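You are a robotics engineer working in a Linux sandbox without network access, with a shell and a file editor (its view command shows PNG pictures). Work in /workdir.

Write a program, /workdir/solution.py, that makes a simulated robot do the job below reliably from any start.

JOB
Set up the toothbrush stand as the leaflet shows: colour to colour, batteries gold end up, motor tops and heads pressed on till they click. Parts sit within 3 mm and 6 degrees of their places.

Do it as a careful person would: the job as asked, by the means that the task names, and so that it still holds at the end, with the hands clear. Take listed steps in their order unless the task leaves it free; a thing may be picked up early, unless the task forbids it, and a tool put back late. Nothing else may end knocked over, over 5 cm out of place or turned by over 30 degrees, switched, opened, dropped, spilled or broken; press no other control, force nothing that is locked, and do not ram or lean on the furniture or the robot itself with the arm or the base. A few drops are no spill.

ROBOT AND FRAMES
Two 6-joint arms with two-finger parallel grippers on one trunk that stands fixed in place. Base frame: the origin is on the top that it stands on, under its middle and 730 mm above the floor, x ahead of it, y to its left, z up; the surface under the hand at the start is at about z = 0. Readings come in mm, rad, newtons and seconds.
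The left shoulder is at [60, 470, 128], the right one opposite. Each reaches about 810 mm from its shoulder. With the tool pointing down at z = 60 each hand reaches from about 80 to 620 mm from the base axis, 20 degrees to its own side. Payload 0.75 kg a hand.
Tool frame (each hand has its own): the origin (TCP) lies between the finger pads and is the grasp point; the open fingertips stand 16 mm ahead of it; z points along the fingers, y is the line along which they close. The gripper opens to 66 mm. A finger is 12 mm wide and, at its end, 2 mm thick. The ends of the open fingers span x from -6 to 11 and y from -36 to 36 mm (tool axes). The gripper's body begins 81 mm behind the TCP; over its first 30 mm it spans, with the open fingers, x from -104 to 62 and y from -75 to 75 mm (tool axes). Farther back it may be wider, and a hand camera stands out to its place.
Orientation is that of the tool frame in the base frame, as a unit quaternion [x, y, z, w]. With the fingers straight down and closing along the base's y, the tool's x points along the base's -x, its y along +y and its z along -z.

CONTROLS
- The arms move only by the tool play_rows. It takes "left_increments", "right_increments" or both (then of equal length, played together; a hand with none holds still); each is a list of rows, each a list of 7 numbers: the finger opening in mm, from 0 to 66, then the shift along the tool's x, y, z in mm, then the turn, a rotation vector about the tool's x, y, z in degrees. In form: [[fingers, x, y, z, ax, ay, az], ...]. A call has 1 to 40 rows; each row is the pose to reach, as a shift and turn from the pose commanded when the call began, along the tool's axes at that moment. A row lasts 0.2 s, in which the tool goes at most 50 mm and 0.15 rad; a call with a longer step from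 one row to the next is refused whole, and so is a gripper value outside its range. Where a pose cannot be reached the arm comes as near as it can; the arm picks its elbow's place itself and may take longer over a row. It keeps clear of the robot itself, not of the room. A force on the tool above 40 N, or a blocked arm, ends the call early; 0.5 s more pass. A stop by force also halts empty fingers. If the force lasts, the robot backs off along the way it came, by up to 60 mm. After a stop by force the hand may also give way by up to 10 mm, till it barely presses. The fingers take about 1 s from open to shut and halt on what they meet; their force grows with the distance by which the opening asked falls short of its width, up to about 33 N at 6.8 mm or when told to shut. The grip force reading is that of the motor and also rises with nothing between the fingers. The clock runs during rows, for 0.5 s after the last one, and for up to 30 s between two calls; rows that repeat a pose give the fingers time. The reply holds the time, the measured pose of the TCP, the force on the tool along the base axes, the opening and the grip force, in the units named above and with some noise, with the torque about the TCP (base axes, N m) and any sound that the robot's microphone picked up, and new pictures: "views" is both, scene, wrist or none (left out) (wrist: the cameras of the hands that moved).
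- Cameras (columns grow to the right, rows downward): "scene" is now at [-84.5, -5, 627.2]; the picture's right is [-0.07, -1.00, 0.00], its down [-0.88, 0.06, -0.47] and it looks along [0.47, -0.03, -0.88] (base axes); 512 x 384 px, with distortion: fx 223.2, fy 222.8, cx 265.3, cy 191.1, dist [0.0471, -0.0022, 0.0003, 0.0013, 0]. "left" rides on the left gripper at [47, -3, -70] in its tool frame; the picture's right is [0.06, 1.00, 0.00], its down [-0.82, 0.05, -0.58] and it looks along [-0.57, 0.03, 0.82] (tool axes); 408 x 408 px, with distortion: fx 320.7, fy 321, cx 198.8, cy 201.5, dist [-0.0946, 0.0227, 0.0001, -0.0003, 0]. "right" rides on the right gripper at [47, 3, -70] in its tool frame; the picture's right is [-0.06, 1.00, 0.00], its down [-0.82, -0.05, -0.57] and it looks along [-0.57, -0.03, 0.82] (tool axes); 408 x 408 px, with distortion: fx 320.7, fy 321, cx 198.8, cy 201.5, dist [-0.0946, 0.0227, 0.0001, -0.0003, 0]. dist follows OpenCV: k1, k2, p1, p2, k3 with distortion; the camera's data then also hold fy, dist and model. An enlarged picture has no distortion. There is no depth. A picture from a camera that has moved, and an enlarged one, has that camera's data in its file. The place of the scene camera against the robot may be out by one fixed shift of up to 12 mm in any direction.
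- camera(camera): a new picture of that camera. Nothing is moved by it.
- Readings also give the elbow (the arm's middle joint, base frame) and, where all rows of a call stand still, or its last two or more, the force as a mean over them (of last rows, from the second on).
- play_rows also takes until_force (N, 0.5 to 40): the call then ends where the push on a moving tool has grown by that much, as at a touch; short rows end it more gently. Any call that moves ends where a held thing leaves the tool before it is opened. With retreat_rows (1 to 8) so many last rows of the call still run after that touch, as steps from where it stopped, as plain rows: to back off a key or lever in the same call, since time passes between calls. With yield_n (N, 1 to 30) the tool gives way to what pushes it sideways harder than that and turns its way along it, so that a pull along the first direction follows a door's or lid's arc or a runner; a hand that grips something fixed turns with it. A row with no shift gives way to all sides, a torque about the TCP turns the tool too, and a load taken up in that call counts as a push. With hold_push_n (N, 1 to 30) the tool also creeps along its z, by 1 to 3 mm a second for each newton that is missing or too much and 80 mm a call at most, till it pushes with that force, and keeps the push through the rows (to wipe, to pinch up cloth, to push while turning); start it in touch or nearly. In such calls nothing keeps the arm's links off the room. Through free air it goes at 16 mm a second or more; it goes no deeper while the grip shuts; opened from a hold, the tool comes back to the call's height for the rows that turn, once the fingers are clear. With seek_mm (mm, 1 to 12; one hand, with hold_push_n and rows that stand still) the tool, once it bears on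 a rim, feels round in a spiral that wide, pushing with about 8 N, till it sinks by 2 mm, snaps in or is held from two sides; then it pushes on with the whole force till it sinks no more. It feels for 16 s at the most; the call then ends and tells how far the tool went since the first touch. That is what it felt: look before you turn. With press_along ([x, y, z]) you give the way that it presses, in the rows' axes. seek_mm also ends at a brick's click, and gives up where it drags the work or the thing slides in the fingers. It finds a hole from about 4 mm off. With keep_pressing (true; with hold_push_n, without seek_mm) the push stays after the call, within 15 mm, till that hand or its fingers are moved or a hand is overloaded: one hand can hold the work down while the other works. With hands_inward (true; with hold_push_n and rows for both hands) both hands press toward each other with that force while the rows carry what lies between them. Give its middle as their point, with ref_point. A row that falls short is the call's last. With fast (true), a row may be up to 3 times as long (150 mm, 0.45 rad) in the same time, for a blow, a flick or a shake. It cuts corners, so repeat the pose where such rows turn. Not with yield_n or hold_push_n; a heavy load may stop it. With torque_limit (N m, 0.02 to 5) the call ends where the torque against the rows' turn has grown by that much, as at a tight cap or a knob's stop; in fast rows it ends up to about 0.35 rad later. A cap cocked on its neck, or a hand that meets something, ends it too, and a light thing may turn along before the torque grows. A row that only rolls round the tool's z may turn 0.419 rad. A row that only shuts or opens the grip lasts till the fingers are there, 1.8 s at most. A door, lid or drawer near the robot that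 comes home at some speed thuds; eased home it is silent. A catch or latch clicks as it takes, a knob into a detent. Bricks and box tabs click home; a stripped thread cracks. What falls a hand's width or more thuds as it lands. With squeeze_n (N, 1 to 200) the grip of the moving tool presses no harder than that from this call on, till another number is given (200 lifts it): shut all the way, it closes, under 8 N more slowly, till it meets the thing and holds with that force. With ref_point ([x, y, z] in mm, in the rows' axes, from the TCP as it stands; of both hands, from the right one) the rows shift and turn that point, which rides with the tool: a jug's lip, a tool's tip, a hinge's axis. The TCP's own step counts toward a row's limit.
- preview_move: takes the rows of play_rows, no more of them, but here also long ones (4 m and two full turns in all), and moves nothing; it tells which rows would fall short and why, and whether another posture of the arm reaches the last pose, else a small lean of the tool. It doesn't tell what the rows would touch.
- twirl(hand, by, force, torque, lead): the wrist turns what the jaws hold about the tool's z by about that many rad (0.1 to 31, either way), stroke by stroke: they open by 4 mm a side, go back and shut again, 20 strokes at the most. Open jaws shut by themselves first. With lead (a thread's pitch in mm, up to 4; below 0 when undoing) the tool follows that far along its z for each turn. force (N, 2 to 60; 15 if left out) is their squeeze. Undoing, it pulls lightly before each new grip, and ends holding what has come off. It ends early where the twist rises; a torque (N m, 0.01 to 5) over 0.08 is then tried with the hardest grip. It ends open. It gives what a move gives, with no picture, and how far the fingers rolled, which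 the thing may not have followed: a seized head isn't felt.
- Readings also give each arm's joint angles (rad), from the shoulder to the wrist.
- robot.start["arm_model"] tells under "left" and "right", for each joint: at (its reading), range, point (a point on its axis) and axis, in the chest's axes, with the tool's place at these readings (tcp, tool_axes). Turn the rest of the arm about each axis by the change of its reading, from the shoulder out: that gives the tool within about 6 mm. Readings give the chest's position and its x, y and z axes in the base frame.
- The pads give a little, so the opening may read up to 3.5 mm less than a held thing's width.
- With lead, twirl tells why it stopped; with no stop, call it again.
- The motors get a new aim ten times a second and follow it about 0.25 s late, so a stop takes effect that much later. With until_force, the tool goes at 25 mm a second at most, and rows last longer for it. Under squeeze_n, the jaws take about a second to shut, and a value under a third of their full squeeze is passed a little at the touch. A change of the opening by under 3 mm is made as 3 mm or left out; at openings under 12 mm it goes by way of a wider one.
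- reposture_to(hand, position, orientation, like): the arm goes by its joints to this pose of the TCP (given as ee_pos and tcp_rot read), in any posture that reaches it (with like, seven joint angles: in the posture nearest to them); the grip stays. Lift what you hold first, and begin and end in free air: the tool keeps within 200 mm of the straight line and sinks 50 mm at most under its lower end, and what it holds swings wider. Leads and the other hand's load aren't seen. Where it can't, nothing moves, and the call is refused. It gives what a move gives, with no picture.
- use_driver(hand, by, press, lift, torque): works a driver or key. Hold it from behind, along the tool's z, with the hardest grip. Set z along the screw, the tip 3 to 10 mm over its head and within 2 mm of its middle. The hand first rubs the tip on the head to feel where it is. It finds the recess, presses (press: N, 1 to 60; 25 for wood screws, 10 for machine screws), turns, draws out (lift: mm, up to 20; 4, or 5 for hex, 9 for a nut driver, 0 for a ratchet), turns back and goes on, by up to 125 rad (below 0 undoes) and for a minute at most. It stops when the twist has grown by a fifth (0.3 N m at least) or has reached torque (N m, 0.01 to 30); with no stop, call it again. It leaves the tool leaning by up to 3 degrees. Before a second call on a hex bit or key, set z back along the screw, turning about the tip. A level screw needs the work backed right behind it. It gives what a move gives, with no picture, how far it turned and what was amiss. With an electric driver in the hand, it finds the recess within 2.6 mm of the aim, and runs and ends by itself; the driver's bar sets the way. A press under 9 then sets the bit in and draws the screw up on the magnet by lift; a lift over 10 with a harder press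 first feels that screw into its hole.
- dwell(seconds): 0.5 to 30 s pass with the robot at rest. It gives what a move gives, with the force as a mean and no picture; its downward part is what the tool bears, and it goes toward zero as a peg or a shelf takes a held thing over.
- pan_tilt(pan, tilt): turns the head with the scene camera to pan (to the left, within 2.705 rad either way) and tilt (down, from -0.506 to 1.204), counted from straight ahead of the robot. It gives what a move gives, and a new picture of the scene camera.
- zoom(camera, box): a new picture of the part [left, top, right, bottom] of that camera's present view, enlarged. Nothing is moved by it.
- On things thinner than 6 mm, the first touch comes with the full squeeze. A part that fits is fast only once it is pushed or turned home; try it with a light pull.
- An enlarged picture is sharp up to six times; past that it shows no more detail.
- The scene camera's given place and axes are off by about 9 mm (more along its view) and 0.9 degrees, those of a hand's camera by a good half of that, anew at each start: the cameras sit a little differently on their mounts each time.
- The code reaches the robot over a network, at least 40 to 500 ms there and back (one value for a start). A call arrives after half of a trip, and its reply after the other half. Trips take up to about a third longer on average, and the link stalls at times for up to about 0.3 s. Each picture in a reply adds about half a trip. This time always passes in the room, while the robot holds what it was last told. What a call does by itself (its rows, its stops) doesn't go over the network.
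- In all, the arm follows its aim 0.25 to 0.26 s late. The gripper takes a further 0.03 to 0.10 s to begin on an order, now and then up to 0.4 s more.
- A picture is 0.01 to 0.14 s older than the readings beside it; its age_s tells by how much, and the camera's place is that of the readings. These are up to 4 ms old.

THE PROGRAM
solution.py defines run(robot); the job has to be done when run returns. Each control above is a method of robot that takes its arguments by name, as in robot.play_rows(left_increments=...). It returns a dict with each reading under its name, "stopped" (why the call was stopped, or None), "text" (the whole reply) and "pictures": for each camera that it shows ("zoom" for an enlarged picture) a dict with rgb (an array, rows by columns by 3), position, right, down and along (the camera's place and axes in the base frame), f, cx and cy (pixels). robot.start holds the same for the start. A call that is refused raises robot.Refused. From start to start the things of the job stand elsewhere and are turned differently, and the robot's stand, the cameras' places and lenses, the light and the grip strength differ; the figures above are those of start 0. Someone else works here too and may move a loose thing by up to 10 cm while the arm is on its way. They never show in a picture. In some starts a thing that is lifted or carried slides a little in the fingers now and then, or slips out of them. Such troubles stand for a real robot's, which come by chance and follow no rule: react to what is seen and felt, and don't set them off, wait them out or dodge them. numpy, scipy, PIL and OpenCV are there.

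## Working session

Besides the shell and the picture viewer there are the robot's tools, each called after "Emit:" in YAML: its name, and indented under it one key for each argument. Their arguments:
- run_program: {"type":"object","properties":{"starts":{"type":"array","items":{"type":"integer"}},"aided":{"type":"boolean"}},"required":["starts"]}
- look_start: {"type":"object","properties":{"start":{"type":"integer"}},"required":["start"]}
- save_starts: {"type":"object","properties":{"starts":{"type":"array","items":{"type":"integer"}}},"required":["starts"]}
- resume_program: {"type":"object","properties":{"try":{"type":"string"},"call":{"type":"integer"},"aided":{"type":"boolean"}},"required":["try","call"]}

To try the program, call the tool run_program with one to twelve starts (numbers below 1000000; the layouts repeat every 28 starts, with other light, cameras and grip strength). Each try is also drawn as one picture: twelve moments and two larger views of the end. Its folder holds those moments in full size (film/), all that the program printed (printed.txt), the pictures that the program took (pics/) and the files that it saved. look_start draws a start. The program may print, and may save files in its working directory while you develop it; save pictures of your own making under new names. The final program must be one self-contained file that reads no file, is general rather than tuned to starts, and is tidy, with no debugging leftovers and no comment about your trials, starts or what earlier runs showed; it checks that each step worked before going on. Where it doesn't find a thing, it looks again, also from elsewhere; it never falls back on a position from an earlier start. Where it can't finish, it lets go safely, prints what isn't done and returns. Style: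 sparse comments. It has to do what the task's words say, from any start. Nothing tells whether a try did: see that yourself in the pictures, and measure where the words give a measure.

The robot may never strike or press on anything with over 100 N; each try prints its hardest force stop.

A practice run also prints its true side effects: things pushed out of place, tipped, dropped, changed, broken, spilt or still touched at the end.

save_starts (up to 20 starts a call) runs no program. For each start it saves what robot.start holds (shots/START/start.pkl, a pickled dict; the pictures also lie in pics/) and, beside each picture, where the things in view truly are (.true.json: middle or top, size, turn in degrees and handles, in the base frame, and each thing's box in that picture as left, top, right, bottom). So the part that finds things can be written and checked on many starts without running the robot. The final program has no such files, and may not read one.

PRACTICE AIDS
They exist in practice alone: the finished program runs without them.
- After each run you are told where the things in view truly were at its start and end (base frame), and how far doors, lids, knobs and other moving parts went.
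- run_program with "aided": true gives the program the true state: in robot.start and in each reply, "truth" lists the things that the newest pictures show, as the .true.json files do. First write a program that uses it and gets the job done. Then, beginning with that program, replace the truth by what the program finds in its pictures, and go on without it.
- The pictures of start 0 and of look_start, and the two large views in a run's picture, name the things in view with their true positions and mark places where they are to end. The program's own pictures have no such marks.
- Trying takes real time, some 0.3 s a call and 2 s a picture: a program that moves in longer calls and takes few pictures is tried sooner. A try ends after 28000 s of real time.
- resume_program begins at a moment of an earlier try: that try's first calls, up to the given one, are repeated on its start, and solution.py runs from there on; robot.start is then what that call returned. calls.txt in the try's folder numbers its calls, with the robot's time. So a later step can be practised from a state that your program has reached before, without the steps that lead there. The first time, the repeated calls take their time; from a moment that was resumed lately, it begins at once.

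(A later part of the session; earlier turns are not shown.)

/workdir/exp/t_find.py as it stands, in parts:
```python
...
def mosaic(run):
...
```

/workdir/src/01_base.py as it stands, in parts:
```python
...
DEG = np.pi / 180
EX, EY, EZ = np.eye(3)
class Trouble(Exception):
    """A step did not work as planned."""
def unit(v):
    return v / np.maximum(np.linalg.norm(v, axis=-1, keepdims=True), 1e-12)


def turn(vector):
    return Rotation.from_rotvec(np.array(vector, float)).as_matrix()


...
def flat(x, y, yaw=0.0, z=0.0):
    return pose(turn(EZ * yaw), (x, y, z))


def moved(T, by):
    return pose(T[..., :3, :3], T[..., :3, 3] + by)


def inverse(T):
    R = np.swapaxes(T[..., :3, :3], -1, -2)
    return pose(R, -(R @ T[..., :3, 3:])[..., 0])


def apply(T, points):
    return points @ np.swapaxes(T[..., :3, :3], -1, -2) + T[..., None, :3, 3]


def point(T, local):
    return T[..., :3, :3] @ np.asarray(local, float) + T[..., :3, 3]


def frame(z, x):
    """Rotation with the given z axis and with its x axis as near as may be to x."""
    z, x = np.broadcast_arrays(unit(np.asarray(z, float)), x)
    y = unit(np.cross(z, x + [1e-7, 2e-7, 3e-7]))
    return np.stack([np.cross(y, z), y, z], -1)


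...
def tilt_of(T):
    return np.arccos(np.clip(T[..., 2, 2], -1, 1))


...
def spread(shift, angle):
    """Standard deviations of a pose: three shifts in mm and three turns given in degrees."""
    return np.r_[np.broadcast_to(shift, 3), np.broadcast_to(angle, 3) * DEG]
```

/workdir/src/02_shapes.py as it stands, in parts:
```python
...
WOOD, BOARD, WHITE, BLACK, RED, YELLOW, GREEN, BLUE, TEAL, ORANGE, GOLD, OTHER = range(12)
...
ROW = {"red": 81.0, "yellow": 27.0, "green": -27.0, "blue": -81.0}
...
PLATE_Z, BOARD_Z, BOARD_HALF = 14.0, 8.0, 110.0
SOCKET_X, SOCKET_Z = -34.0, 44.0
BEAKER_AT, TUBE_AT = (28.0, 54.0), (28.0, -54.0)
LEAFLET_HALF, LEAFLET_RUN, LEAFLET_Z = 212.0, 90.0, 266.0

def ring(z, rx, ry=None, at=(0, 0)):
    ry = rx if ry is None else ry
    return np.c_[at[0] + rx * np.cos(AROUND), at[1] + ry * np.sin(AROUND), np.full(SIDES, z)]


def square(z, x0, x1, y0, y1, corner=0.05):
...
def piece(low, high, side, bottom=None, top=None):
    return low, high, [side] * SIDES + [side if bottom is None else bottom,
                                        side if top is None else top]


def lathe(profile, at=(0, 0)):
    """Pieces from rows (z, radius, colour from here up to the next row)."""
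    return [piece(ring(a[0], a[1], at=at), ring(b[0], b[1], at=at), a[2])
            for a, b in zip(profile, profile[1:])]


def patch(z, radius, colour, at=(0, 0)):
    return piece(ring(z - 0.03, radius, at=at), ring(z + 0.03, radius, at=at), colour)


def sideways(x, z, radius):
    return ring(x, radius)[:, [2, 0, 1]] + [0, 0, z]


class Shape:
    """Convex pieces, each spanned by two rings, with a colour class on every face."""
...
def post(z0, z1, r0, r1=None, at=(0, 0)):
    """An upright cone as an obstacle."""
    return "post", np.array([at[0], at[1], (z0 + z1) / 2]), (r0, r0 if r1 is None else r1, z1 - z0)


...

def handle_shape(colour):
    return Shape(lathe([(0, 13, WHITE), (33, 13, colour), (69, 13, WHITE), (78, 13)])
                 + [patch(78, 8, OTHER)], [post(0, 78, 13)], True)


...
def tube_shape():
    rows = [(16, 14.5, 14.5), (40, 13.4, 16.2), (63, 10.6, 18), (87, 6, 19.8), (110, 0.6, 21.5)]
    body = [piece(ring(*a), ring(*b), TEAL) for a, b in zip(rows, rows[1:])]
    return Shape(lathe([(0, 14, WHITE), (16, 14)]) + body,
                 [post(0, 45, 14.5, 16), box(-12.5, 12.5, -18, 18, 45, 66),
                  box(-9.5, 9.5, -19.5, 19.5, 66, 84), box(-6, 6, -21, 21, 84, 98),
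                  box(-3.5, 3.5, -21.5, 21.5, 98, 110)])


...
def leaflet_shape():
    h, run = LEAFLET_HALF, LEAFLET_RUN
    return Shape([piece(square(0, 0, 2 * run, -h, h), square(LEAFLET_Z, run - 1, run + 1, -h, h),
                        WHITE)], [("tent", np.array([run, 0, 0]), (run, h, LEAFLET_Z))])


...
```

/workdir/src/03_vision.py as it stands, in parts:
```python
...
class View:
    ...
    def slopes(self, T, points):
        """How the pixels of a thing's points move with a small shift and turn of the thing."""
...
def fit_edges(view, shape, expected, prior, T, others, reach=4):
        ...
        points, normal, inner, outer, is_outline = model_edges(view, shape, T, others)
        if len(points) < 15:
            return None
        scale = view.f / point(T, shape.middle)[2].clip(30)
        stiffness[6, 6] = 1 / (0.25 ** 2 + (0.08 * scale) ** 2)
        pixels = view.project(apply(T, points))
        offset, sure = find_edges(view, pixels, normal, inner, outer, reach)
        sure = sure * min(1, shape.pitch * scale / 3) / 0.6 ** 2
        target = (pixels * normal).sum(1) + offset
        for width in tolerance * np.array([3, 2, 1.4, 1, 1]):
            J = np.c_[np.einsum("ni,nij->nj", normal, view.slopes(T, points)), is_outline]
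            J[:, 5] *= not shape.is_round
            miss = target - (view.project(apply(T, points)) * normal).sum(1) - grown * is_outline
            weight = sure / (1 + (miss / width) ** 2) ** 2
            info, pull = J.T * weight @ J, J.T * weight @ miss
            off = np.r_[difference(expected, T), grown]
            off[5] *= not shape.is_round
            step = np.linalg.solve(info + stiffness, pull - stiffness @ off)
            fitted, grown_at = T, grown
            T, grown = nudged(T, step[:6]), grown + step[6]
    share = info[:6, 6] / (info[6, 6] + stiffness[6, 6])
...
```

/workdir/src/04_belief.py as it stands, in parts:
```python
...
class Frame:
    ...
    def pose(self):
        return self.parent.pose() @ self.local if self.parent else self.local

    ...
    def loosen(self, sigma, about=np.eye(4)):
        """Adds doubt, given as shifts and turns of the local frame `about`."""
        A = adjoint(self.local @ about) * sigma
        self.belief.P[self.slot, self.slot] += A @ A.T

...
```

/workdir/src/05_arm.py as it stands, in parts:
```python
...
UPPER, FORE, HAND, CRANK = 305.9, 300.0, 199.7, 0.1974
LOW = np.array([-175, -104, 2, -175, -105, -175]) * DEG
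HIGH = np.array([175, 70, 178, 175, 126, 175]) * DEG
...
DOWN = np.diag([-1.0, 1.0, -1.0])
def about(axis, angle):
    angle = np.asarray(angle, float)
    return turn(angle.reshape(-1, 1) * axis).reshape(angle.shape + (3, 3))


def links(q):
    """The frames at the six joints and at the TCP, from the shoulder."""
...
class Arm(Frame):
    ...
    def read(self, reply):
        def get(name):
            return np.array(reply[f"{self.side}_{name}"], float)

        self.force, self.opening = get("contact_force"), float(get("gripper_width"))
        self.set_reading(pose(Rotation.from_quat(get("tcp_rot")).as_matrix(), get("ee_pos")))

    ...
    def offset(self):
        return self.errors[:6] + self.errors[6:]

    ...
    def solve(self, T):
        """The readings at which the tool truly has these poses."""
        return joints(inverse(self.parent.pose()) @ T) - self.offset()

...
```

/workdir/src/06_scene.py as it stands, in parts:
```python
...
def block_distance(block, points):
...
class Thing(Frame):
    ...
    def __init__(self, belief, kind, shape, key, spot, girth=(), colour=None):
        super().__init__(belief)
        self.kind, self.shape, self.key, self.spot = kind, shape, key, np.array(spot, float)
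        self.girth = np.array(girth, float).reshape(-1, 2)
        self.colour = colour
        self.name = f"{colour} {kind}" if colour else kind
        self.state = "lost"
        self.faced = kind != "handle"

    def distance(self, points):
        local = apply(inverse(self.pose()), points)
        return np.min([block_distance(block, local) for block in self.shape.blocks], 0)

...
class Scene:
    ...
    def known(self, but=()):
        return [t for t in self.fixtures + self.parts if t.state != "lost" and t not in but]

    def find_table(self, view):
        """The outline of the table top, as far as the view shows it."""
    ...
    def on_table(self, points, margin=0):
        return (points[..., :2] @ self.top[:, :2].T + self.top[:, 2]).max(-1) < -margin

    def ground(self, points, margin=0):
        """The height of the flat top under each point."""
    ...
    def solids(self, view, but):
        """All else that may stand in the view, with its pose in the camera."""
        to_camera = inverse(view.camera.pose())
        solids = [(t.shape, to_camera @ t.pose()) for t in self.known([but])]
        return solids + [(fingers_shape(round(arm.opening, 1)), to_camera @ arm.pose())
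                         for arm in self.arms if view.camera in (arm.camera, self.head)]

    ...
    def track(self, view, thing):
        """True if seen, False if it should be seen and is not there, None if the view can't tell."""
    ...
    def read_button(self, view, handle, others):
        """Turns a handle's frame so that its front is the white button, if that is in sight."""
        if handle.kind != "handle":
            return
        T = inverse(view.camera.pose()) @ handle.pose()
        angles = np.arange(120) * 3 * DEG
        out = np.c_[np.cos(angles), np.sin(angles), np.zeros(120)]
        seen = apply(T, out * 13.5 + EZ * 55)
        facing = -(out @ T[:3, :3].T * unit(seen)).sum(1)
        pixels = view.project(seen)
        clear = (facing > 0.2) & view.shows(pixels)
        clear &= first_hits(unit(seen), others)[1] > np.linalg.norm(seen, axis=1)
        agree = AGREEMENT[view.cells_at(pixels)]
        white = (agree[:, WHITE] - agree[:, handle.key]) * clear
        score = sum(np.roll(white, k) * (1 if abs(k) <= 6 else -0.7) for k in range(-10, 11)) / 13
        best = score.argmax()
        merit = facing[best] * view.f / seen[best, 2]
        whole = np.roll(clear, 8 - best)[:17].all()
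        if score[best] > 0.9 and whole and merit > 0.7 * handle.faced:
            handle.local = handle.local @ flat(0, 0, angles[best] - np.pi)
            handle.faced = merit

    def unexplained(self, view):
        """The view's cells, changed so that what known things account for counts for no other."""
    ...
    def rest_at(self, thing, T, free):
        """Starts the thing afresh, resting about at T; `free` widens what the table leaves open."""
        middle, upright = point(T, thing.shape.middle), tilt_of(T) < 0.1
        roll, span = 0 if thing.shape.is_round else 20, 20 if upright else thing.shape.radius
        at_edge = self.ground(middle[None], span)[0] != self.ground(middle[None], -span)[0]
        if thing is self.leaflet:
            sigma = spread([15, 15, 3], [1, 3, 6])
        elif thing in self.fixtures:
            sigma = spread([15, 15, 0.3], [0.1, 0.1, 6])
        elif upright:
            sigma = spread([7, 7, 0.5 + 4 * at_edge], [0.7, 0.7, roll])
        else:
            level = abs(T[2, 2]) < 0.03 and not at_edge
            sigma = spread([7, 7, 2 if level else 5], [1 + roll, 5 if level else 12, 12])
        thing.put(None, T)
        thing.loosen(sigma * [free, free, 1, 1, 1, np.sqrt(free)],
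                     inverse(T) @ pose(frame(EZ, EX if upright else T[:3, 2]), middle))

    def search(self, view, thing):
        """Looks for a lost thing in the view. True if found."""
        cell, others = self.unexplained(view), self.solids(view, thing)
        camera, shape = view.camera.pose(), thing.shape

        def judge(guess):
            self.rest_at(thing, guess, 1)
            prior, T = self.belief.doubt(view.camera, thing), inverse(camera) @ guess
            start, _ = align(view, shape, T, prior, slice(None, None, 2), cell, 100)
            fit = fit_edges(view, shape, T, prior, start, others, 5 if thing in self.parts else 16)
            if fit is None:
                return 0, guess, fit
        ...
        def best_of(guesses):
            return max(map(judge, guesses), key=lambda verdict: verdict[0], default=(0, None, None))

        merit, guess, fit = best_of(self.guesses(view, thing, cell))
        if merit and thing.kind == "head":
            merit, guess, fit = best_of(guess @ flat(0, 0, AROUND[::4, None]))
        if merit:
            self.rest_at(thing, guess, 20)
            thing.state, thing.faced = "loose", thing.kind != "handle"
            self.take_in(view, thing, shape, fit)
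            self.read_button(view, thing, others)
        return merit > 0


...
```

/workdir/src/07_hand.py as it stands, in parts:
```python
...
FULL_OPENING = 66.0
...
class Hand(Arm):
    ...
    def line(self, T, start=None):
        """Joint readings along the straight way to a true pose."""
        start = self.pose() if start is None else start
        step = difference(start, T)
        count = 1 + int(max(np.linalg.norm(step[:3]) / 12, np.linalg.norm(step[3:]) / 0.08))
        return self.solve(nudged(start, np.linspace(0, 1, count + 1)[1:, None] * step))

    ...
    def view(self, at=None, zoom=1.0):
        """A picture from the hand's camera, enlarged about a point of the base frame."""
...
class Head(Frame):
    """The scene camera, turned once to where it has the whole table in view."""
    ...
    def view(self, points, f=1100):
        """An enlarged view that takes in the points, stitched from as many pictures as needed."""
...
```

View /tmp/a.png

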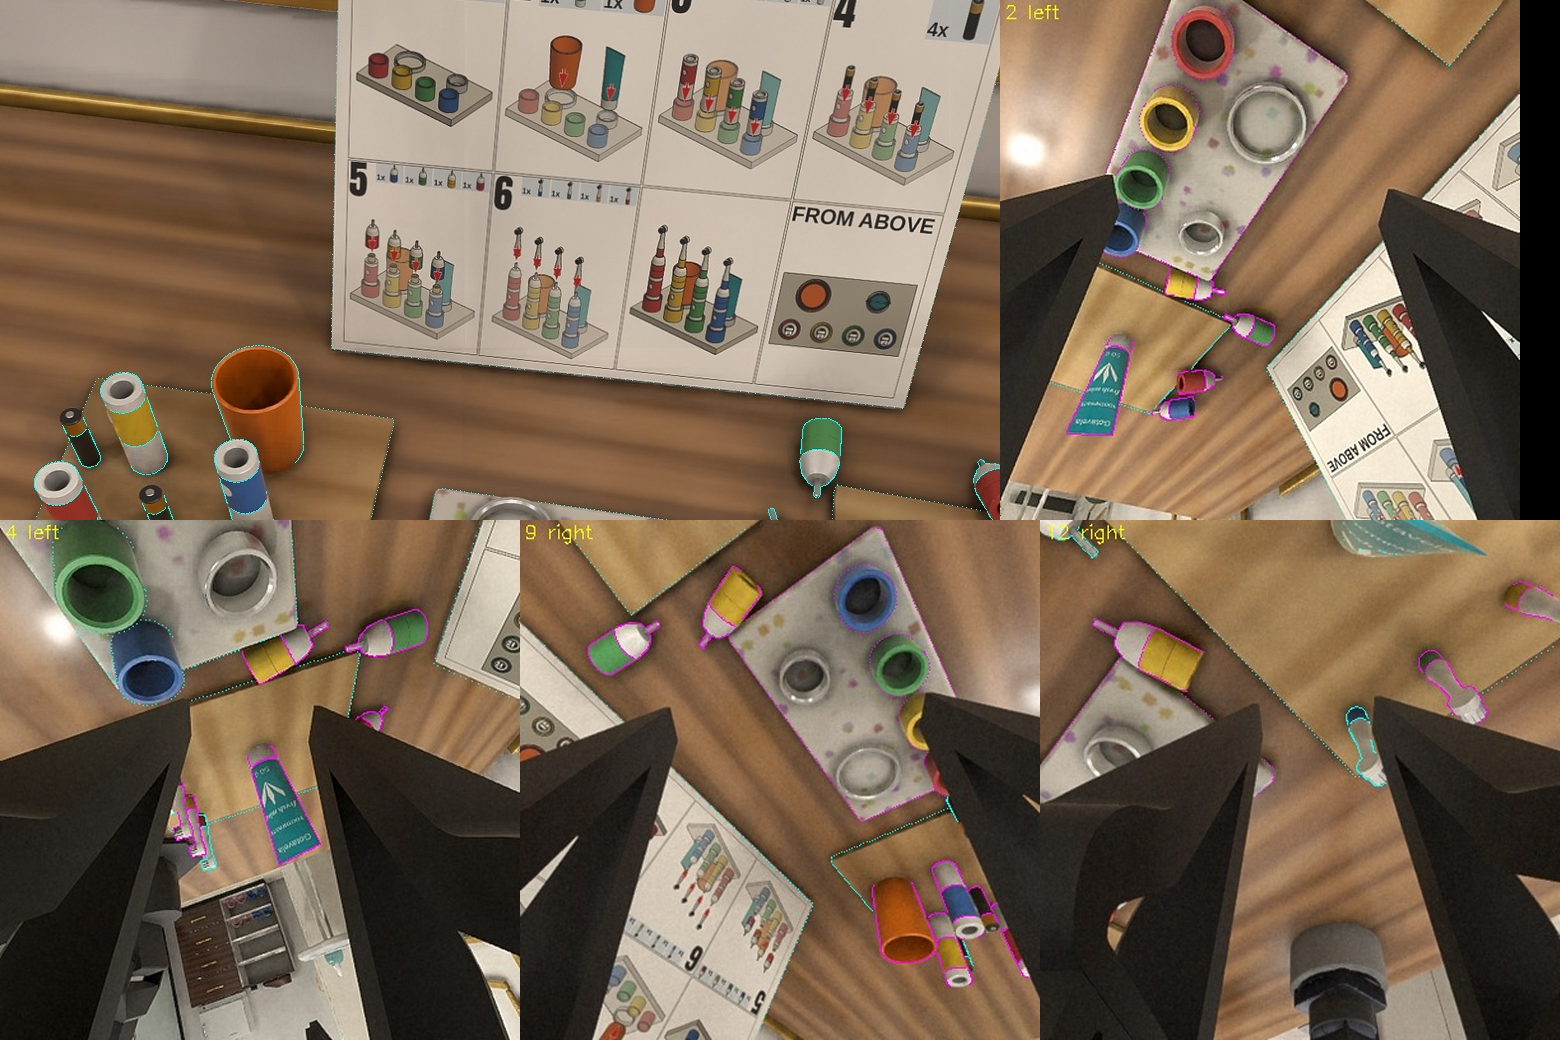

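```bash
cd /workdir
python3 - <<'E'
s=open('src/02_shapes.py').read()
s=s.replace("LEAFLET_HALF, LEAFLET_RUN, LEAFLET_Z = 212.0, 90.0, 266.0","LEAFLET_HALF, LEAFLET_RUN, LEAFLET_Z = 212.0, 154.0, 266.0")
s=s.replace("piece(square(0, 0, 2 * run, -h, h)","piece(square(0, 0, run + 26, -h, h)")
s=s.replace('''def handle_shape(colour):
    return Shape(lathe([(0, 13, WHITE), (33, 13, colour), (69, 13, WHITE), (78, 13)])
                 + [patch(78, 8, OTHER)], [post(0, 78, 13)], True)''','''def handle_shape(colour, with_button=False):
    button = [piece(sideways(-14, 55, 3.3, 4.4), sideways(-12.2, 55, 4.5, 6), WHITE)]
    return Shape(lathe([(0, 13, WHITE), (33, 13, colour), (69, 13, WHITE), (78, 13)])
                 + [patch(78, 8, OTHER)] + button * with_button, [post(0, 78, 13)], not with_button)''')
s=s.replace('''def sideways(x, z, radius):
    return ring(x, radius)[:, [2, 0, 1]] + [0, 0, z]''','''def sideways(x, z, ry, rz=None):
    return ring(x, ry, rz)[:, [2, 0, 1]] + [0, 0, z]''')
open('src/02_shapes.py','w').write(s)
s=open('src/03_vision.py').read()
s=s.replace('''            J[:, 5] *= not shape.is_round
''','''            J[:, 5] *= turning
''')
s=s.replace('''        target = (pixels * normal).sum(1) + offset
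''','''        target = (pixels * normal).sum(1) + offset
        swing = view.slopes(T, points)[:, :, 5]
        turning = np.abs((normal * swing).sum(1)) > 0.25 * scale * np.hypot(*points.T[:2]).clip(0, 15)
        turning &= not shape.is_round
''')
open('src/03_vision.py','w').write(s)
s=open('src/06_scene.py').read()
s=s.replace('''        self.faced = kind != "handle"

''','''
    @property
    def faced(self):
        """Whether its front is known; a handle has a round model until its button was seen."""
        return self.kind != "handle" or not self.shape.is_round

''')
s=s.replace('''        if handle.kind != "handle":
            return
''','''        if handle.faced:
            return
''')
s=s.replace('''        merit = facing[best] * view.f / seen[best, 2]
        whole = np.roll(clear, 8 - best)[:17].all()
        if score[best] > 0.9 and whole and merit > 0.7 * handle.faced:
            handle.local = handle.local @ flat(0, 0, angles[best] - np.pi)
            handle.faced = merit
''','''        if score[best] > 0.9 and np.roll(clear, 8 - best)[:17].all():
            handle.local = handle.local @ flat(0, 0, angles[best] - np.pi)
            handle.loosen(spread(0, [0, 0, 8]))
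            handle.shape = handle_shape(handle.key, True)
            self.track(view, handle)
''')
s=s.replace('''            thing.state, thing.faced = "loose", thing.kind != "handle"
''','''            thing.state = "loose"
''')
s=s.replace('''        cell, others = self.unexplained(view), self.solids(view, thing)
        camera, shape''','''        if thing.kind == "handle":
            thing.shape = handle_shape(thing.key)
        cell, others = self.unexplained(view), self.solids(view, thing)
        camera, shape''')
s=s.replace("sigma = spread([15, 15, 3], [1, 3, 6])","sigma = spread([15, 15, 2], [0.5, 1.5, 6])")
open('src/06_scene.py','w').write(s)
E
cat > src/08_plan.py <<'E'
# Planning: grasps, places to set a part down on the way, and routes that keep clear.

TURNS = flat(0, 0, np.arange(24)[:, None] * 15 * DEG)
BODY = np.array(  # spheres (x, y, z, radius) round the rail, the cameras and the wrist
    [(x, y, -90, 17) for x in (-20, -2, 16) for y in range(-60, 61, 20)]
    + [(51, y, -83, 17) for y in (-6, 6)] + [(34, 0, -92, 14)]
    + [(x, y, z, 20) for x, z in ((-88, -108), (-88, -122), (-64, -112), (-40, -110)) for y in (-9, 9)]
    + [(0, 0, z, 42) for z in (-125, -160, -200)], float)
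GRASPS = {  # heights on the axis with their costs, bites (how far the fingers pass the axis), squeeze
    "beaker": ({62: 0, 48: 0.2, 30: 1}, (9, 6), 14),
    "tube": ({95: 0, 70: 0.3, 40: 0.5}, (8, 5.5), 14),
    "handle": ({70: 0, 58: 0.2, 42: 0.4, 15: 1}, (9, 6), 30),
    "battery": ({45: 0, 36: 1, 22: 1}, (6.5, 4.6), 25),
    "top": ({21: 0, 14: 0.2}, (9, 6), 33),
    "head": ({13: 0, 9: 0.5}, (6.5, 4.6), 33)}
TILTS = np.array([0] + [s * a for a in (15, 30, 40, 50, 60, 75, 90, 115, 135) for s in (-1, 1)]) * DEG
GAP = 5.0
RELAY_COST = 5.0


@functools.lru_cache(64)
def hand_spheres(opening):
    """Points on the fingers and spheres round the rest of the hand, in the tool frame."""
    z = np.array([16, 11, 5, -2, -10, -18, -27, -36, -46, -58, -70])
    x0, x1, inner, outer = (np.interp(-z, [-16, 36, 50, 75], column) for column in
                            ([-1.4, -20.2, -26, -26], [8.5, 23, 30, 32], [0, 5.1, 6.3, 6.3], [1.8, 23.3, 29, 32]))
    finger = [np.c_[x0 + (x1 - x0) * a, side * (opening / 2 + y), z, 0 * z]
              for a in (0, 0.5, 1) for y in (inner, outer) for side in (1, -1)]
    return np.vstack(finger + [BODY])


def grasp_width(part, grasps):
    """How wide the part is between the fingers, for tool poses in its frame."""
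    height = point(grasps, (3.5, 0, 12))[..., 2]
    if part.kind != "tube":
        return 2 * np.interp(height, *part.girth.T)
    thin, wide = (np.interp(height, TUBE[:, 0], TUBE[:, k]) for k in (1, 2))
    return 2 * np.hypot(thin * grasps[..., 0, 1], (wide + 1.5) * grasps[..., 1, 1])


def grasp_table(part):
    """Tool poses in the part's frame, by variant and azimuth, with their costs."""
    heights, bites, _ = GRASPS[part.kind]
    tools, costs = [], []
    for (height, cost), tilt, bite in itertools.product(heights.items(), TILTS, bites):
        depth = min((bite - 5 * abs(np.cos(tilt))) / max(abs(np.sin(tilt)), 0.01), bites[0])
        if bite == bites[0] or abs(tilt) > 35 * DEG:
            R = turn(EY * tilt) @ DOWN
            tools.append(pose(R, EZ * height - R @ [3.5, 0, 16 - max(depth, 0)]))
            costs.append(cost + 0.7 * (bite != bites[0]))
    up = part.pose()[2, :3]
    level = np.arctan2(up[1], up[0]) if part.kind != "tube" and abs(up[2]) < 0.9 else 0
    tools = TURNS @ flat(0, 0, level) @ np.array(tools)[:, None]
    costs = np.array(costs)[:, None] + np.zeros(len(TURNS))
    across = np.abs(tools[..., 0, 1])
    tips = point(tools, (3.5, 0, 12))[..., 2]
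    if part.kind == "handle" and part.faced:
        costs[(across > 0.7) & (np.abs(tips - 54) < 11)] = np.inf
    if part.kind == "tube":
        costs[np.minimum(across, np.abs(tools[..., 1, 1])) > 0.1 + 0.3 * (tips < 45)] = np.inf
    for width in np.unique(grasp_width(part, tools).round()):
        at = grasp_width(part, tools).round() == width
        spheres = hand_spheres(width)
        spheres = spheres[spheres[:, 2] < -5]
        points = apply(tools[at], spheres[:, :3])
        room = np.min([block_distance(block, points) for block in part.shape.blocks], 0) - spheres[:, 3]
        costs[at] += np.where(room.min(1) < -0.5, np.inf, 0)
    return tools, costs


def opening_for(width):
    return np.minimum(np.ceil((width + 2 * GAP) / 2) * 2, FULL_OPENING)


class Planner:
    def __init__(self, scene):
        self.scene = scene
        self.own = [post(0, z, r, at=arm.mount[:2, 3]) for arm in scene.arms
                    for z, r in ((30, 108), (190, 80))] + [post(0, 700, 45, at=(-20, 0))]

    def room(self, points, radii, but=(), most=20.0):
        """The least distance of each row of spheres from the table and all that stands on it."""
        radii = np.broadcast_to(radii, points.shape[:-1])
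        room = np.minimum(points[..., 2] - radii + 1.5, most)
        near = points[..., 2] - radii < 220 + most
        for thing in self.scene.known(but):
            corners = apply(thing.pose(), thing.shape.corners[::4])
            low, high = corners.min(0) - most - 5, corners.max(0) + most + 5
            at = near.copy() if thing is not self.scene.leaflet else np.ones_like(near)
            for k in range(3):
                at &= (points[..., k] + radii > low[k]) & (points[..., k] - radii < high[k])
            if at.any():
                gap = thing.distance(points[at]) - radii[at] + 1.5 * (thing in self.scene.boards)
                room[at] = np.minimum(room[at], gap - 4 * (thing is self.scene.leaflet))
        at = points[..., 0] - radii < 170 + most
        for block in self.own:
            room[at] = np.minimum(room[at], block_distance(block, points[at]) - radii[at])
        return room.min(-1)

    def hand_room(self, tools, opening, but=()):
        spheres = hand_spheres(opening)
        return self.room(apply(tools, spheres[:, :3]), spheres[:, 3], but)

    @staticmethod
    def posture_cost(hand, tools, lift=45):
        cost = 0
        for T in (tools, moved(tools, EZ * lift)):
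            q = hand.solve(T)
            far = np.linalg.norm(point(T, -EZ * HAND) - hand.mount[:3, 3], axis=-1)
            margin = np.minimum(q - LOW, HIGH - q).min(-1)
            bad = (far > 592) | (margin < 8 * DEG) | (q[..., 4] < 20 * DEG) | (np.abs(q[..., 0]) > 2.0)
            cost = cost + np.where(bad, np.inf, np.maximum(far - 550, 0) / 50
                                   + np.maximum(25 * DEG - margin, 0) * 2 + 0.15 * q[..., 3] ** 2
                                   + 0.02 * q[..., 5] ** 2 + np.maximum(0.7 - q[..., 4], 0) * 2)
        return cost

    def tool_costs(self, tools, openings, but, base=0):
        """For each hand, the cost of having the tool at these poses."""
        costs = np.full((2,) + tools.shape[:-2], np.inf)
        at = np.isfinite(base + np.zeros(tools.shape[:-2])) & (tools[..., 2, 2] < 0.05)
        at &= point(tools, (-30, 0, -95))[..., 2] > 40
        costs[:, at] = [self.posture_cost(hand, tools[at]) for hand in self.scene.arms]
        openings = np.broadcast_to(openings, at.shape)
        for opening in np.unique(openings[at]):
            at = np.isfinite(costs).any(0) & (openings == opening)
            if at.any():
                room = self.hand_room(tools[at], opening, but)
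                costs[:, at] += np.where(room > 1.5, 12 / np.maximum(room, 1) ** 1.5, np.inf)
        return costs

    def spots(self, part, goal):
        """Free places on flat ground: near the part, near its goal and between the arms."""
        scene = self.scene
        grid = np.mgrid[130:471:15, -440:561:15, :1].reshape(3, -1).T.astype(float)
        grid = grid[scene.on_table(grid, 60)]
        span = part.girth[:, 1].max() + 12
        grid[:, 2] = scene.ground(grid)
        grid = grid[(scene.ground(grid, span) == scene.ground(grid, -span)) & (grid[:, 2] < PLATE_Z)]
        over = grid[:, None] + EZ * [[14], [60]]
        room = np.min([t.distance(over[:, 0] + EZ * 0).clip(0, 120) if t not in scene.boards else
                       np.min([block_distance(b, apply(inverse(t.pose()), over[:, 0]))
                               for b in t.shape.blocks[1:]], 0) + 25
                       for t in scene.known([part])] + [block_distance(b, over[:, 1]) for b in self.own], 0)
        here, there = part.pose()[:3, 3], (part.pose() if goal is None else goal)[:3, 3]
        spots = []
        for anchor in (here, (here + there) / 2, there, (200, 0, 0), (220, 120, 0), (220, -120, 0)):
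            merit = np.where(room > span + 12, room.clip(0, 90), -np.inf) \
                - 0.25 * np.linalg.norm(grid - anchor, axis=1)
            if np.isfinite(merit.max()):
                spots.append(grid[merit.argmax()])
                room[np.linalg.norm(grid - spots[-1], axis=1) < 50] = 0
        return spots

    def plan(self, part, goal, ignore=(), shunned=()):
        """The cheapest way to bring the part to the goal, or with no goal just out of the way.

        Returns the cost, the hand, the grasp, and the poses to go on to, each with the cost
        that is left from there.
        """
        but = [part, *ignore]
        grasps, base = grasp_table(part)
        openings = opening_for(grasp_width(part, grasps))
        tilt = np.arctan2(grasps[:, 0, 2, 0], -grasps[:, 0, 2, 2])[:, None]
        take = self.tool_costs(part.pose() @ grasps, openings, but, base) + base
        for k, hand in enumerate(self.scene.arms):
            tools = part.pose() @ grasps
            take[k] += 0.05 * np.linalg.norm(tools[..., :3, :3] - hand.pose()[:3, :3], axis=(2, 3))
            for failed in shunned:
                take[k] += 3 * (np.linalg.norm(tools[..., :3, :3] - failed[:3, :3], axis=(2, 3)) < 0.5)
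        if not np.isfinite(take).any():
            return np.inf, None, None, None
        rolled = (np.arange(24)[:, None] + np.arange(24)) % 24
        poses, tables, left = [], [], []

        def add(T, extra, cost_left):
            costs = self.tool_costs(T @ grasps, openings, but, np.where(np.isfinite(base).any(1), 0, np.inf)[:, None])
            poses.append(T @ TURNS)
            tables.append(np.moveaxis((costs + extra)[..., rolled], 2, 0))
            left.append(np.full(24, float(cost_left)))

        def best():
            for _ in range(3):
                held = np.min([(t + v[:, None, None, None]).min(0) for t, v in zip(tables, left)], 0)
                for t, v in list(zip(tables, left))[goal is not None:]:
                    np.minimum(v, (t + base + held).min((1, 2, 3)) + RELAY_COST, out=v)
            k, v, a = np.unravel_index((take + held).argmin(), take.shape)
            return (take + held).min(), self.scene.arms[k], grasps[v, a], (np.vstack(poses), np.concatenate(left))

        if goal is not None:
            add(goal, insertion_cost(part, tilt), 0)
            step = 1 if part.shape.is_round else 12 if part.kind == "tube" else 24
            left[0][np.arange(24) % step > 0] = np.inf
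            if best()[0] < RELAY_COST + 1.5:
                return best()
        spots = self.spots(part, goal)
        for spot in spots:
            add(pose(p=spot), 0.3 * tilt ** 2, 0 if goal is None else np.inf)
        if not poses or best()[0] > 3 * RELAY_COST and part.kind not in ("tube", "head"):
            for spot, heading in itertools.product(spots[:3], TURNS[::3]):
                lying = heading @ pose(turn(EY * (np.pi / 2 - 0.053 * (part.kind == "beaker"))))
                add(moved(lying, spot + EZ * part.girth[:, 1].max() - lying[:3, :3] @ part.shape.middle),
                    1.0, 2 * RELAY_COST if goal is None else np.inf)
        return best() if poses else (np.inf, None, None, None)

    def carried(self, hand, opening):
        """The spheres of the hand and of what it holds."""
        spheres = hand_spheres(round(opening))
        if hand.held:
            beads, radii = hand.held.beads()
            spheres = np.vstack([spheres, np.c_[apply(hand.held.local, beads), radii * 1.2 + 1]])
        return spheres

    def route(self, hand, T, opening):
        """Joint readings for a way to the tool pose T that keeps clear of everything."""
        spheres, start = self.carried(hand, opening), hand.pose()

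        def raised(T, lift):
            T = moved(T, EZ * lift)
            x, y, z = point(T, -EZ * HAND) - hand.mount[:3, 3]
            excess = np.hypot(x, y) - np.sqrt(max(594 ** 2 - z * z, 1))
            return moved(T, -unit(np.array([x, y, 0])) * max(excess, 0)) if lift else T

        def between(a, b):
            return np.linspace(a, b, 2 + int(np.abs(b - a).max() / 0.03))[1:]

        ways = []
        for lifts in sorted(itertools.product((0, 30, 70, 120, 180), repeat=2), key=sum):
            a, b = raised(start, lifts[0]), raised(T, lifts[1])
            path = np.vstack([hand.line(a), between(hand.solve(a), hand.solve(b)), hand.line(T, b)])
            if (path < LOW + 2 * DEG).any() or (path > HIGH - 2 * DEG).any() \
                    or np.abs(np.diff(path, axis=0)).max() > 0.5:
                continue
            frames = [hand.parent.pose() @ F for F in links(path + hand.offset())]
            points = apply(frames[-1], spheres[:, :3])
            room = self.room(points, spheres[:, 3], [hand.held])
            room = np.minimum(room, self.room(apply(frames[2], EX * [[150], [200], [250]]), 38, [hand.held]))
            gone = np.r_[0, np.cumsum(np.linalg.norm(np.diff(points, axis=0), axis=2).max(1))]
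            need = np.minimum(room[0] + 0.15 * (gone - 30).clip(0), room[-1] + 0.15 * (gone[-1] - gone - 30).clip(0))
            ways.append(((room - need.clip(None, 16)).min(), room.min(), path))
            if ways[-1][0] > -1:
                return path
        _, least, path = max(ways, key=lambda way: way[0], default=(0, -1, None))
        if least < 1:
            raise Trouble("no free way for the " + hand.side + " hand")
        return path

    def viewpoint(self, at, side=None, hands=None, shunned=()):
        """A hand and a tool pose from which its camera sees a point, if given from that side."""
        best = np.inf, None, None
        around, tilt, far = (v.ravel() for v in np.meshgrid(
            np.arange(24) * 15 * DEG, np.array([10, -5, -20]) * DEG, [165, 210]))
        R = about(EZ, around) @ about(EY, tilt) @ DOWN
        sight = R @ unit(np.array([-0.33, 0, 0.94]))
        tools = pose(R, at - sight * far[:, None] - R @ [47, 0, -70])
        room = self.hand_room(tools, FULL_OPENING)
        cost = np.where(room > 15, far / 200, np.inf)
        steps = at - sight[:, None] * np.arange(35, 140, 8)[:, None]
        cost += 3 * (self.room(steps, 0, self.scene.boards) < 8)
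        if side is not None:
            cost += 6 * (1 + unit(sight * [1, 1, 0]) @ side) + 3 * (1 + sight @ side)
        for T in shunned:
            cost += 5 * np.maximum(unit(sight * [1, 1, 0]) @ unit(T[:3, :3] @ [-0.33, 0, 0.94] * [1, 1, 0]), 0)
        for hand in hands or self.scene.arms:
            costs = cost + self.posture_cost(hand, tools, 0)
            if costs.min() < best[0]:
                best = costs.min(), hand, tools[costs.argmin()]
        return best[1:]


def insertion_cost(part, tilt):
    """A tool that is near the part's axis pushes straight, and its camera sees the seat."""
    pressed = part.kind in ("top", "head")
    return (tilt / (30 * DEG)) ** 2 * (2.5 if pressed else 0.8) + 3 * np.maximum(tilt, 0)
E
python3 - <<'E'
s=open('/workdir/src/02_shapes.py').read()
s=s.replace('''    rows = [(16, 14.5, 14.5), (40, 13.4, 16.2), (63, 10.6, 18), (87, 6, 19.8), (110, 0.6, 21.5)]
    body = [piece(ring(*a), ring(*b), TEAL) for a, b in zip(rows, rows[1:])]''','''    body = [piece(ring(*a), ring(*b), TEAL) for a, b in zip(TUBE, TUBE[1:])]''')
s=s.replace("LEAFLET_HALF, LEAFLET_RUN,","TUBE = np.array([(16, 14.5, 14.5), (40, 13.4, 16.2), (63, 10.6, 18), (87, 6, 19.8), (110, 0.6, 21.5)])\nLEAFLET_HALF, LEAFLET_RUN,",1)
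open('/workdir/src/02_shapes.py','w').write(s)
E
cat > exp/t_plan.py <<'E'
exec(open('/workdir/exp/t_find.py').read().split("if __name__")[0])
for s in sys.argv[1:]:
    sc,v=mosaic('runs/009_start'+s); sc.find_table(v)
    for th in sc.fixtures+sc.parts: sc.search(v,th)
    pl=Planner(sc);S=sc.stand.pose();print(s,S[:2,3],'leaflet',sc.leaflet.pose()[:3,3],tilt_of(sc.leaflet.pose())/DEG)
    cols=list(ROW);t0=time.time()
    for kind in('beaker','tube','handle','battery','top','head'):
        for k,p in enumerate([p for p in sc.parts if p.kind==kind]):
            z={'battery':56,'top':92,'head':137}.get(kind,14)
            G=S@pose(p=(*(BEAKER_AT if kind=='beaker' else TUBE_AT if kind=='tube' else (SOCKET_X,ROW[cols[k]])),z))
            if kind=='handle': p.shape=handle_shape(p.key,True)
            c,h,g,nx=pl.plan(p,G)
            print('%s %.1f'%(p.name,c),end=' ')
            if np.isfinite(c): print(h.side[0],'t%d h%d'%(np.arctan2(g[2,0],-g[2,2])/DEG,point(g,(3.5,0,10))[2]),'n%d'%(len(nx[1])/24),end=' | ')
            p.local=G
    print('\n%.1fs'%(time.time()-t0))
E
python3 exp/t_plan.py 0 1 3 5 8 9
```

```text
0 [270.18 -28.05] leaflet [457.65 -31.35   2.36] 0.02492928690801011
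beaker 0.3 l t0 h59 n1 | tube 0.3 r t0 h93 n1 | red handle 0.4 l t0 h67 n1 | yellow handle 0.4 l t0 h67 n1 | green handle 0.8 l t-15 h67 n1 | blue handle 1.4 l t-29 h67 n1 | battery 17.9 l t115 h43 n31 | battery 3.3 l t0 h44 n1 | battery 3.8 l t-29 h46 n1 | battery 3.9 l t-29 h46 n1 | red top 15.3 r t-89 h21 n31 | yellow top inf green top 6.6 r t29 h11 n7 | blue top inf red head 3.7 r t-15 h12 n1 | yellow head 1.8 r t0 h12 n1 | green head 1.2 r t0 h12 n1 | blue head 1.2 r t0 h12 n1 | 
6.3s
1 [322.13  71.78] leaflet [498.38  70.6    1.67] 0.10047118291468883
beaker 5.5 l t-59 h29 n1 | tube 1.1 r t-15 h93 n1 | red handle 0.3 l t0 h67 n1 | yellow handle 0.5 l t0 h67 n1 | green handle 0.4 l t0 h67 n1 | blue handle 0.6 l t-15 h67 n1 | battery 15.8 l t-89 h45 n31 | battery 3.2 l t0 h44 n1 | battery 3.2 l t0 h44 n1 | battery 3.9 l t-29 h46 n1 | red top 6.3 r t-40 h19 n1 | yellow top 6.4 r t-40 h19 n1 | green top 9.5 r t-59 h21 n7 | blue top 7.9 r t50 h20 n7 | red head 7.3 r t0 h12 n7 | yellow head 5.0 r t-29 h14 n1 | green head 3.1 r t-15 h12 n1 | blue head 2.1 r t-15 h12 n1 | 
5.8s
3 [324.   -19.73] leaflet [502.61  21.46   2.03] 0.054316262272076046
beaker 0.5 l t-15 h59 n1 | tube 0.3 r t0 h93 n1 | red handle 0.3 l t0 h67 n1 | yellow handle 0.6 l t0 h67 n1 | green handle 14.8 l t-75 h15 n31 | blue handle 1.6 l t-29 h67 n1 | battery 3.2 l t0 h44 n1 | battery 3.6 l t0 h44 n1 | battery 3.8 l t-29 h46 n1 | battery 3.9 l t-40 h48 n1 | red top 10.3 r t-59 h21 n7 | yellow top 6.4 r t-40 h23 n1 | green top 7.0 r t-40 h23 n7 | blue top 8.1 r t-59 h21 n7 | red head 4.1 r t-29 h14 n1 | yellow head 2.3 r t-15 h12 n1 | green head 1.4 r t0 h12 n1 | blue head 1.8 r t0 h12 n1 | 
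6.2s
5 [282.86 -21.06] leaflet [474.04 -40.83   2.65] 0.015531973226536029
beaker 0.3 l t0 h59 n1 | tube 0.3 r t0 h93 n1 | red handle 0.3 l t0 h67 n1 | yellow handle 0.4 l t0 h67 n1 | green handle 10.5 l t-75 h42 n7 | blue handle 1.6 l t-29 h67 n1 | battery 3.2 l t0 h44 n1 | battery 3.3 l t0 h44 n1 | battery 3.9 l t-29 h46 n1 | battery 6.5 l t-50 h47 n7 | red top 7.7 r t40 h19 n7 | yellow top 16.6 r t-89 h21 n31 | green top inf blue top 8.1 r t-40 h16 n7 | red head 3.1 r t-15 h12 n1 | yellow head 2.2 r t0 h12 n1 | green head 1.2 r t0 h12 n1 | blue head 1.2 r t0 h12 n1 | 
5.6s
8 [272.37  87.84] leaflet [439.43  54.11   1.91] 0.0756474434528048
beaker 8.5 l t-59 h30 n7 | tube 0.8 r t-15 h93 n1 | red handle 0.3 l t0 h67 n1 | yellow handle 0.5 l t0 h67 n1 | green handle 0.6 l t0 h67 n1 | blue handle 0.4 l t0 h67 n1 | battery 3.2 l t0 h44 n1 | battery 3.2 l t0 h44 n1 | battery 3.2 l t0 h44 n1 | battery 3.2 l t0 h44 n1 | red top 9.4 r t-59 h20 n7 | yellow top inf green top 10.5 r t50 h22 n7 | blue top 9.4 r t50 h20 n7 | red head 7.4 r t0 h12 n7 | yellow head 5.2 r t-29 h14 n1 | green head 3.0 r t-15 h12 n1 | blue head 2.1 r t0 h12 n1 | 
4.3s
9 [322.   195.64] leaflet [489.12 221.05   1.93] 0.11687622496110055
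beaker 0.3 l t0 h59 n1 | tube 2.2 l t-40 h94 n1 | red handle 0.5 l t0 h67 n1 | yellow handle 0.4 l t0 h67 n1 | green handle 6.9 l t-75 h69 n7 | blue handle 0.6 l t0 h67 n1 | battery 3.2 l t0 h44 n1 | battery 3.2 l t0 h44 n1 | battery 3.2 l t0 h44 n1 | battery 5.3 l t-50 h47 n1 | red top 10.8 r t-59 h21 n7 | yellow top 7.8 l t50 h22 n7 | green top 17.1 r t-115 h20 n31 | blue top 6.9 l t29 h18 n7 | red head 6.9 l t-29 h10 n7 | yellow head 3.2 l t-15 h12 n1 | green head 1.6 l t0 h12 n1 | blue head 1.3 l t0 h12 n1 | 
5.5s
```

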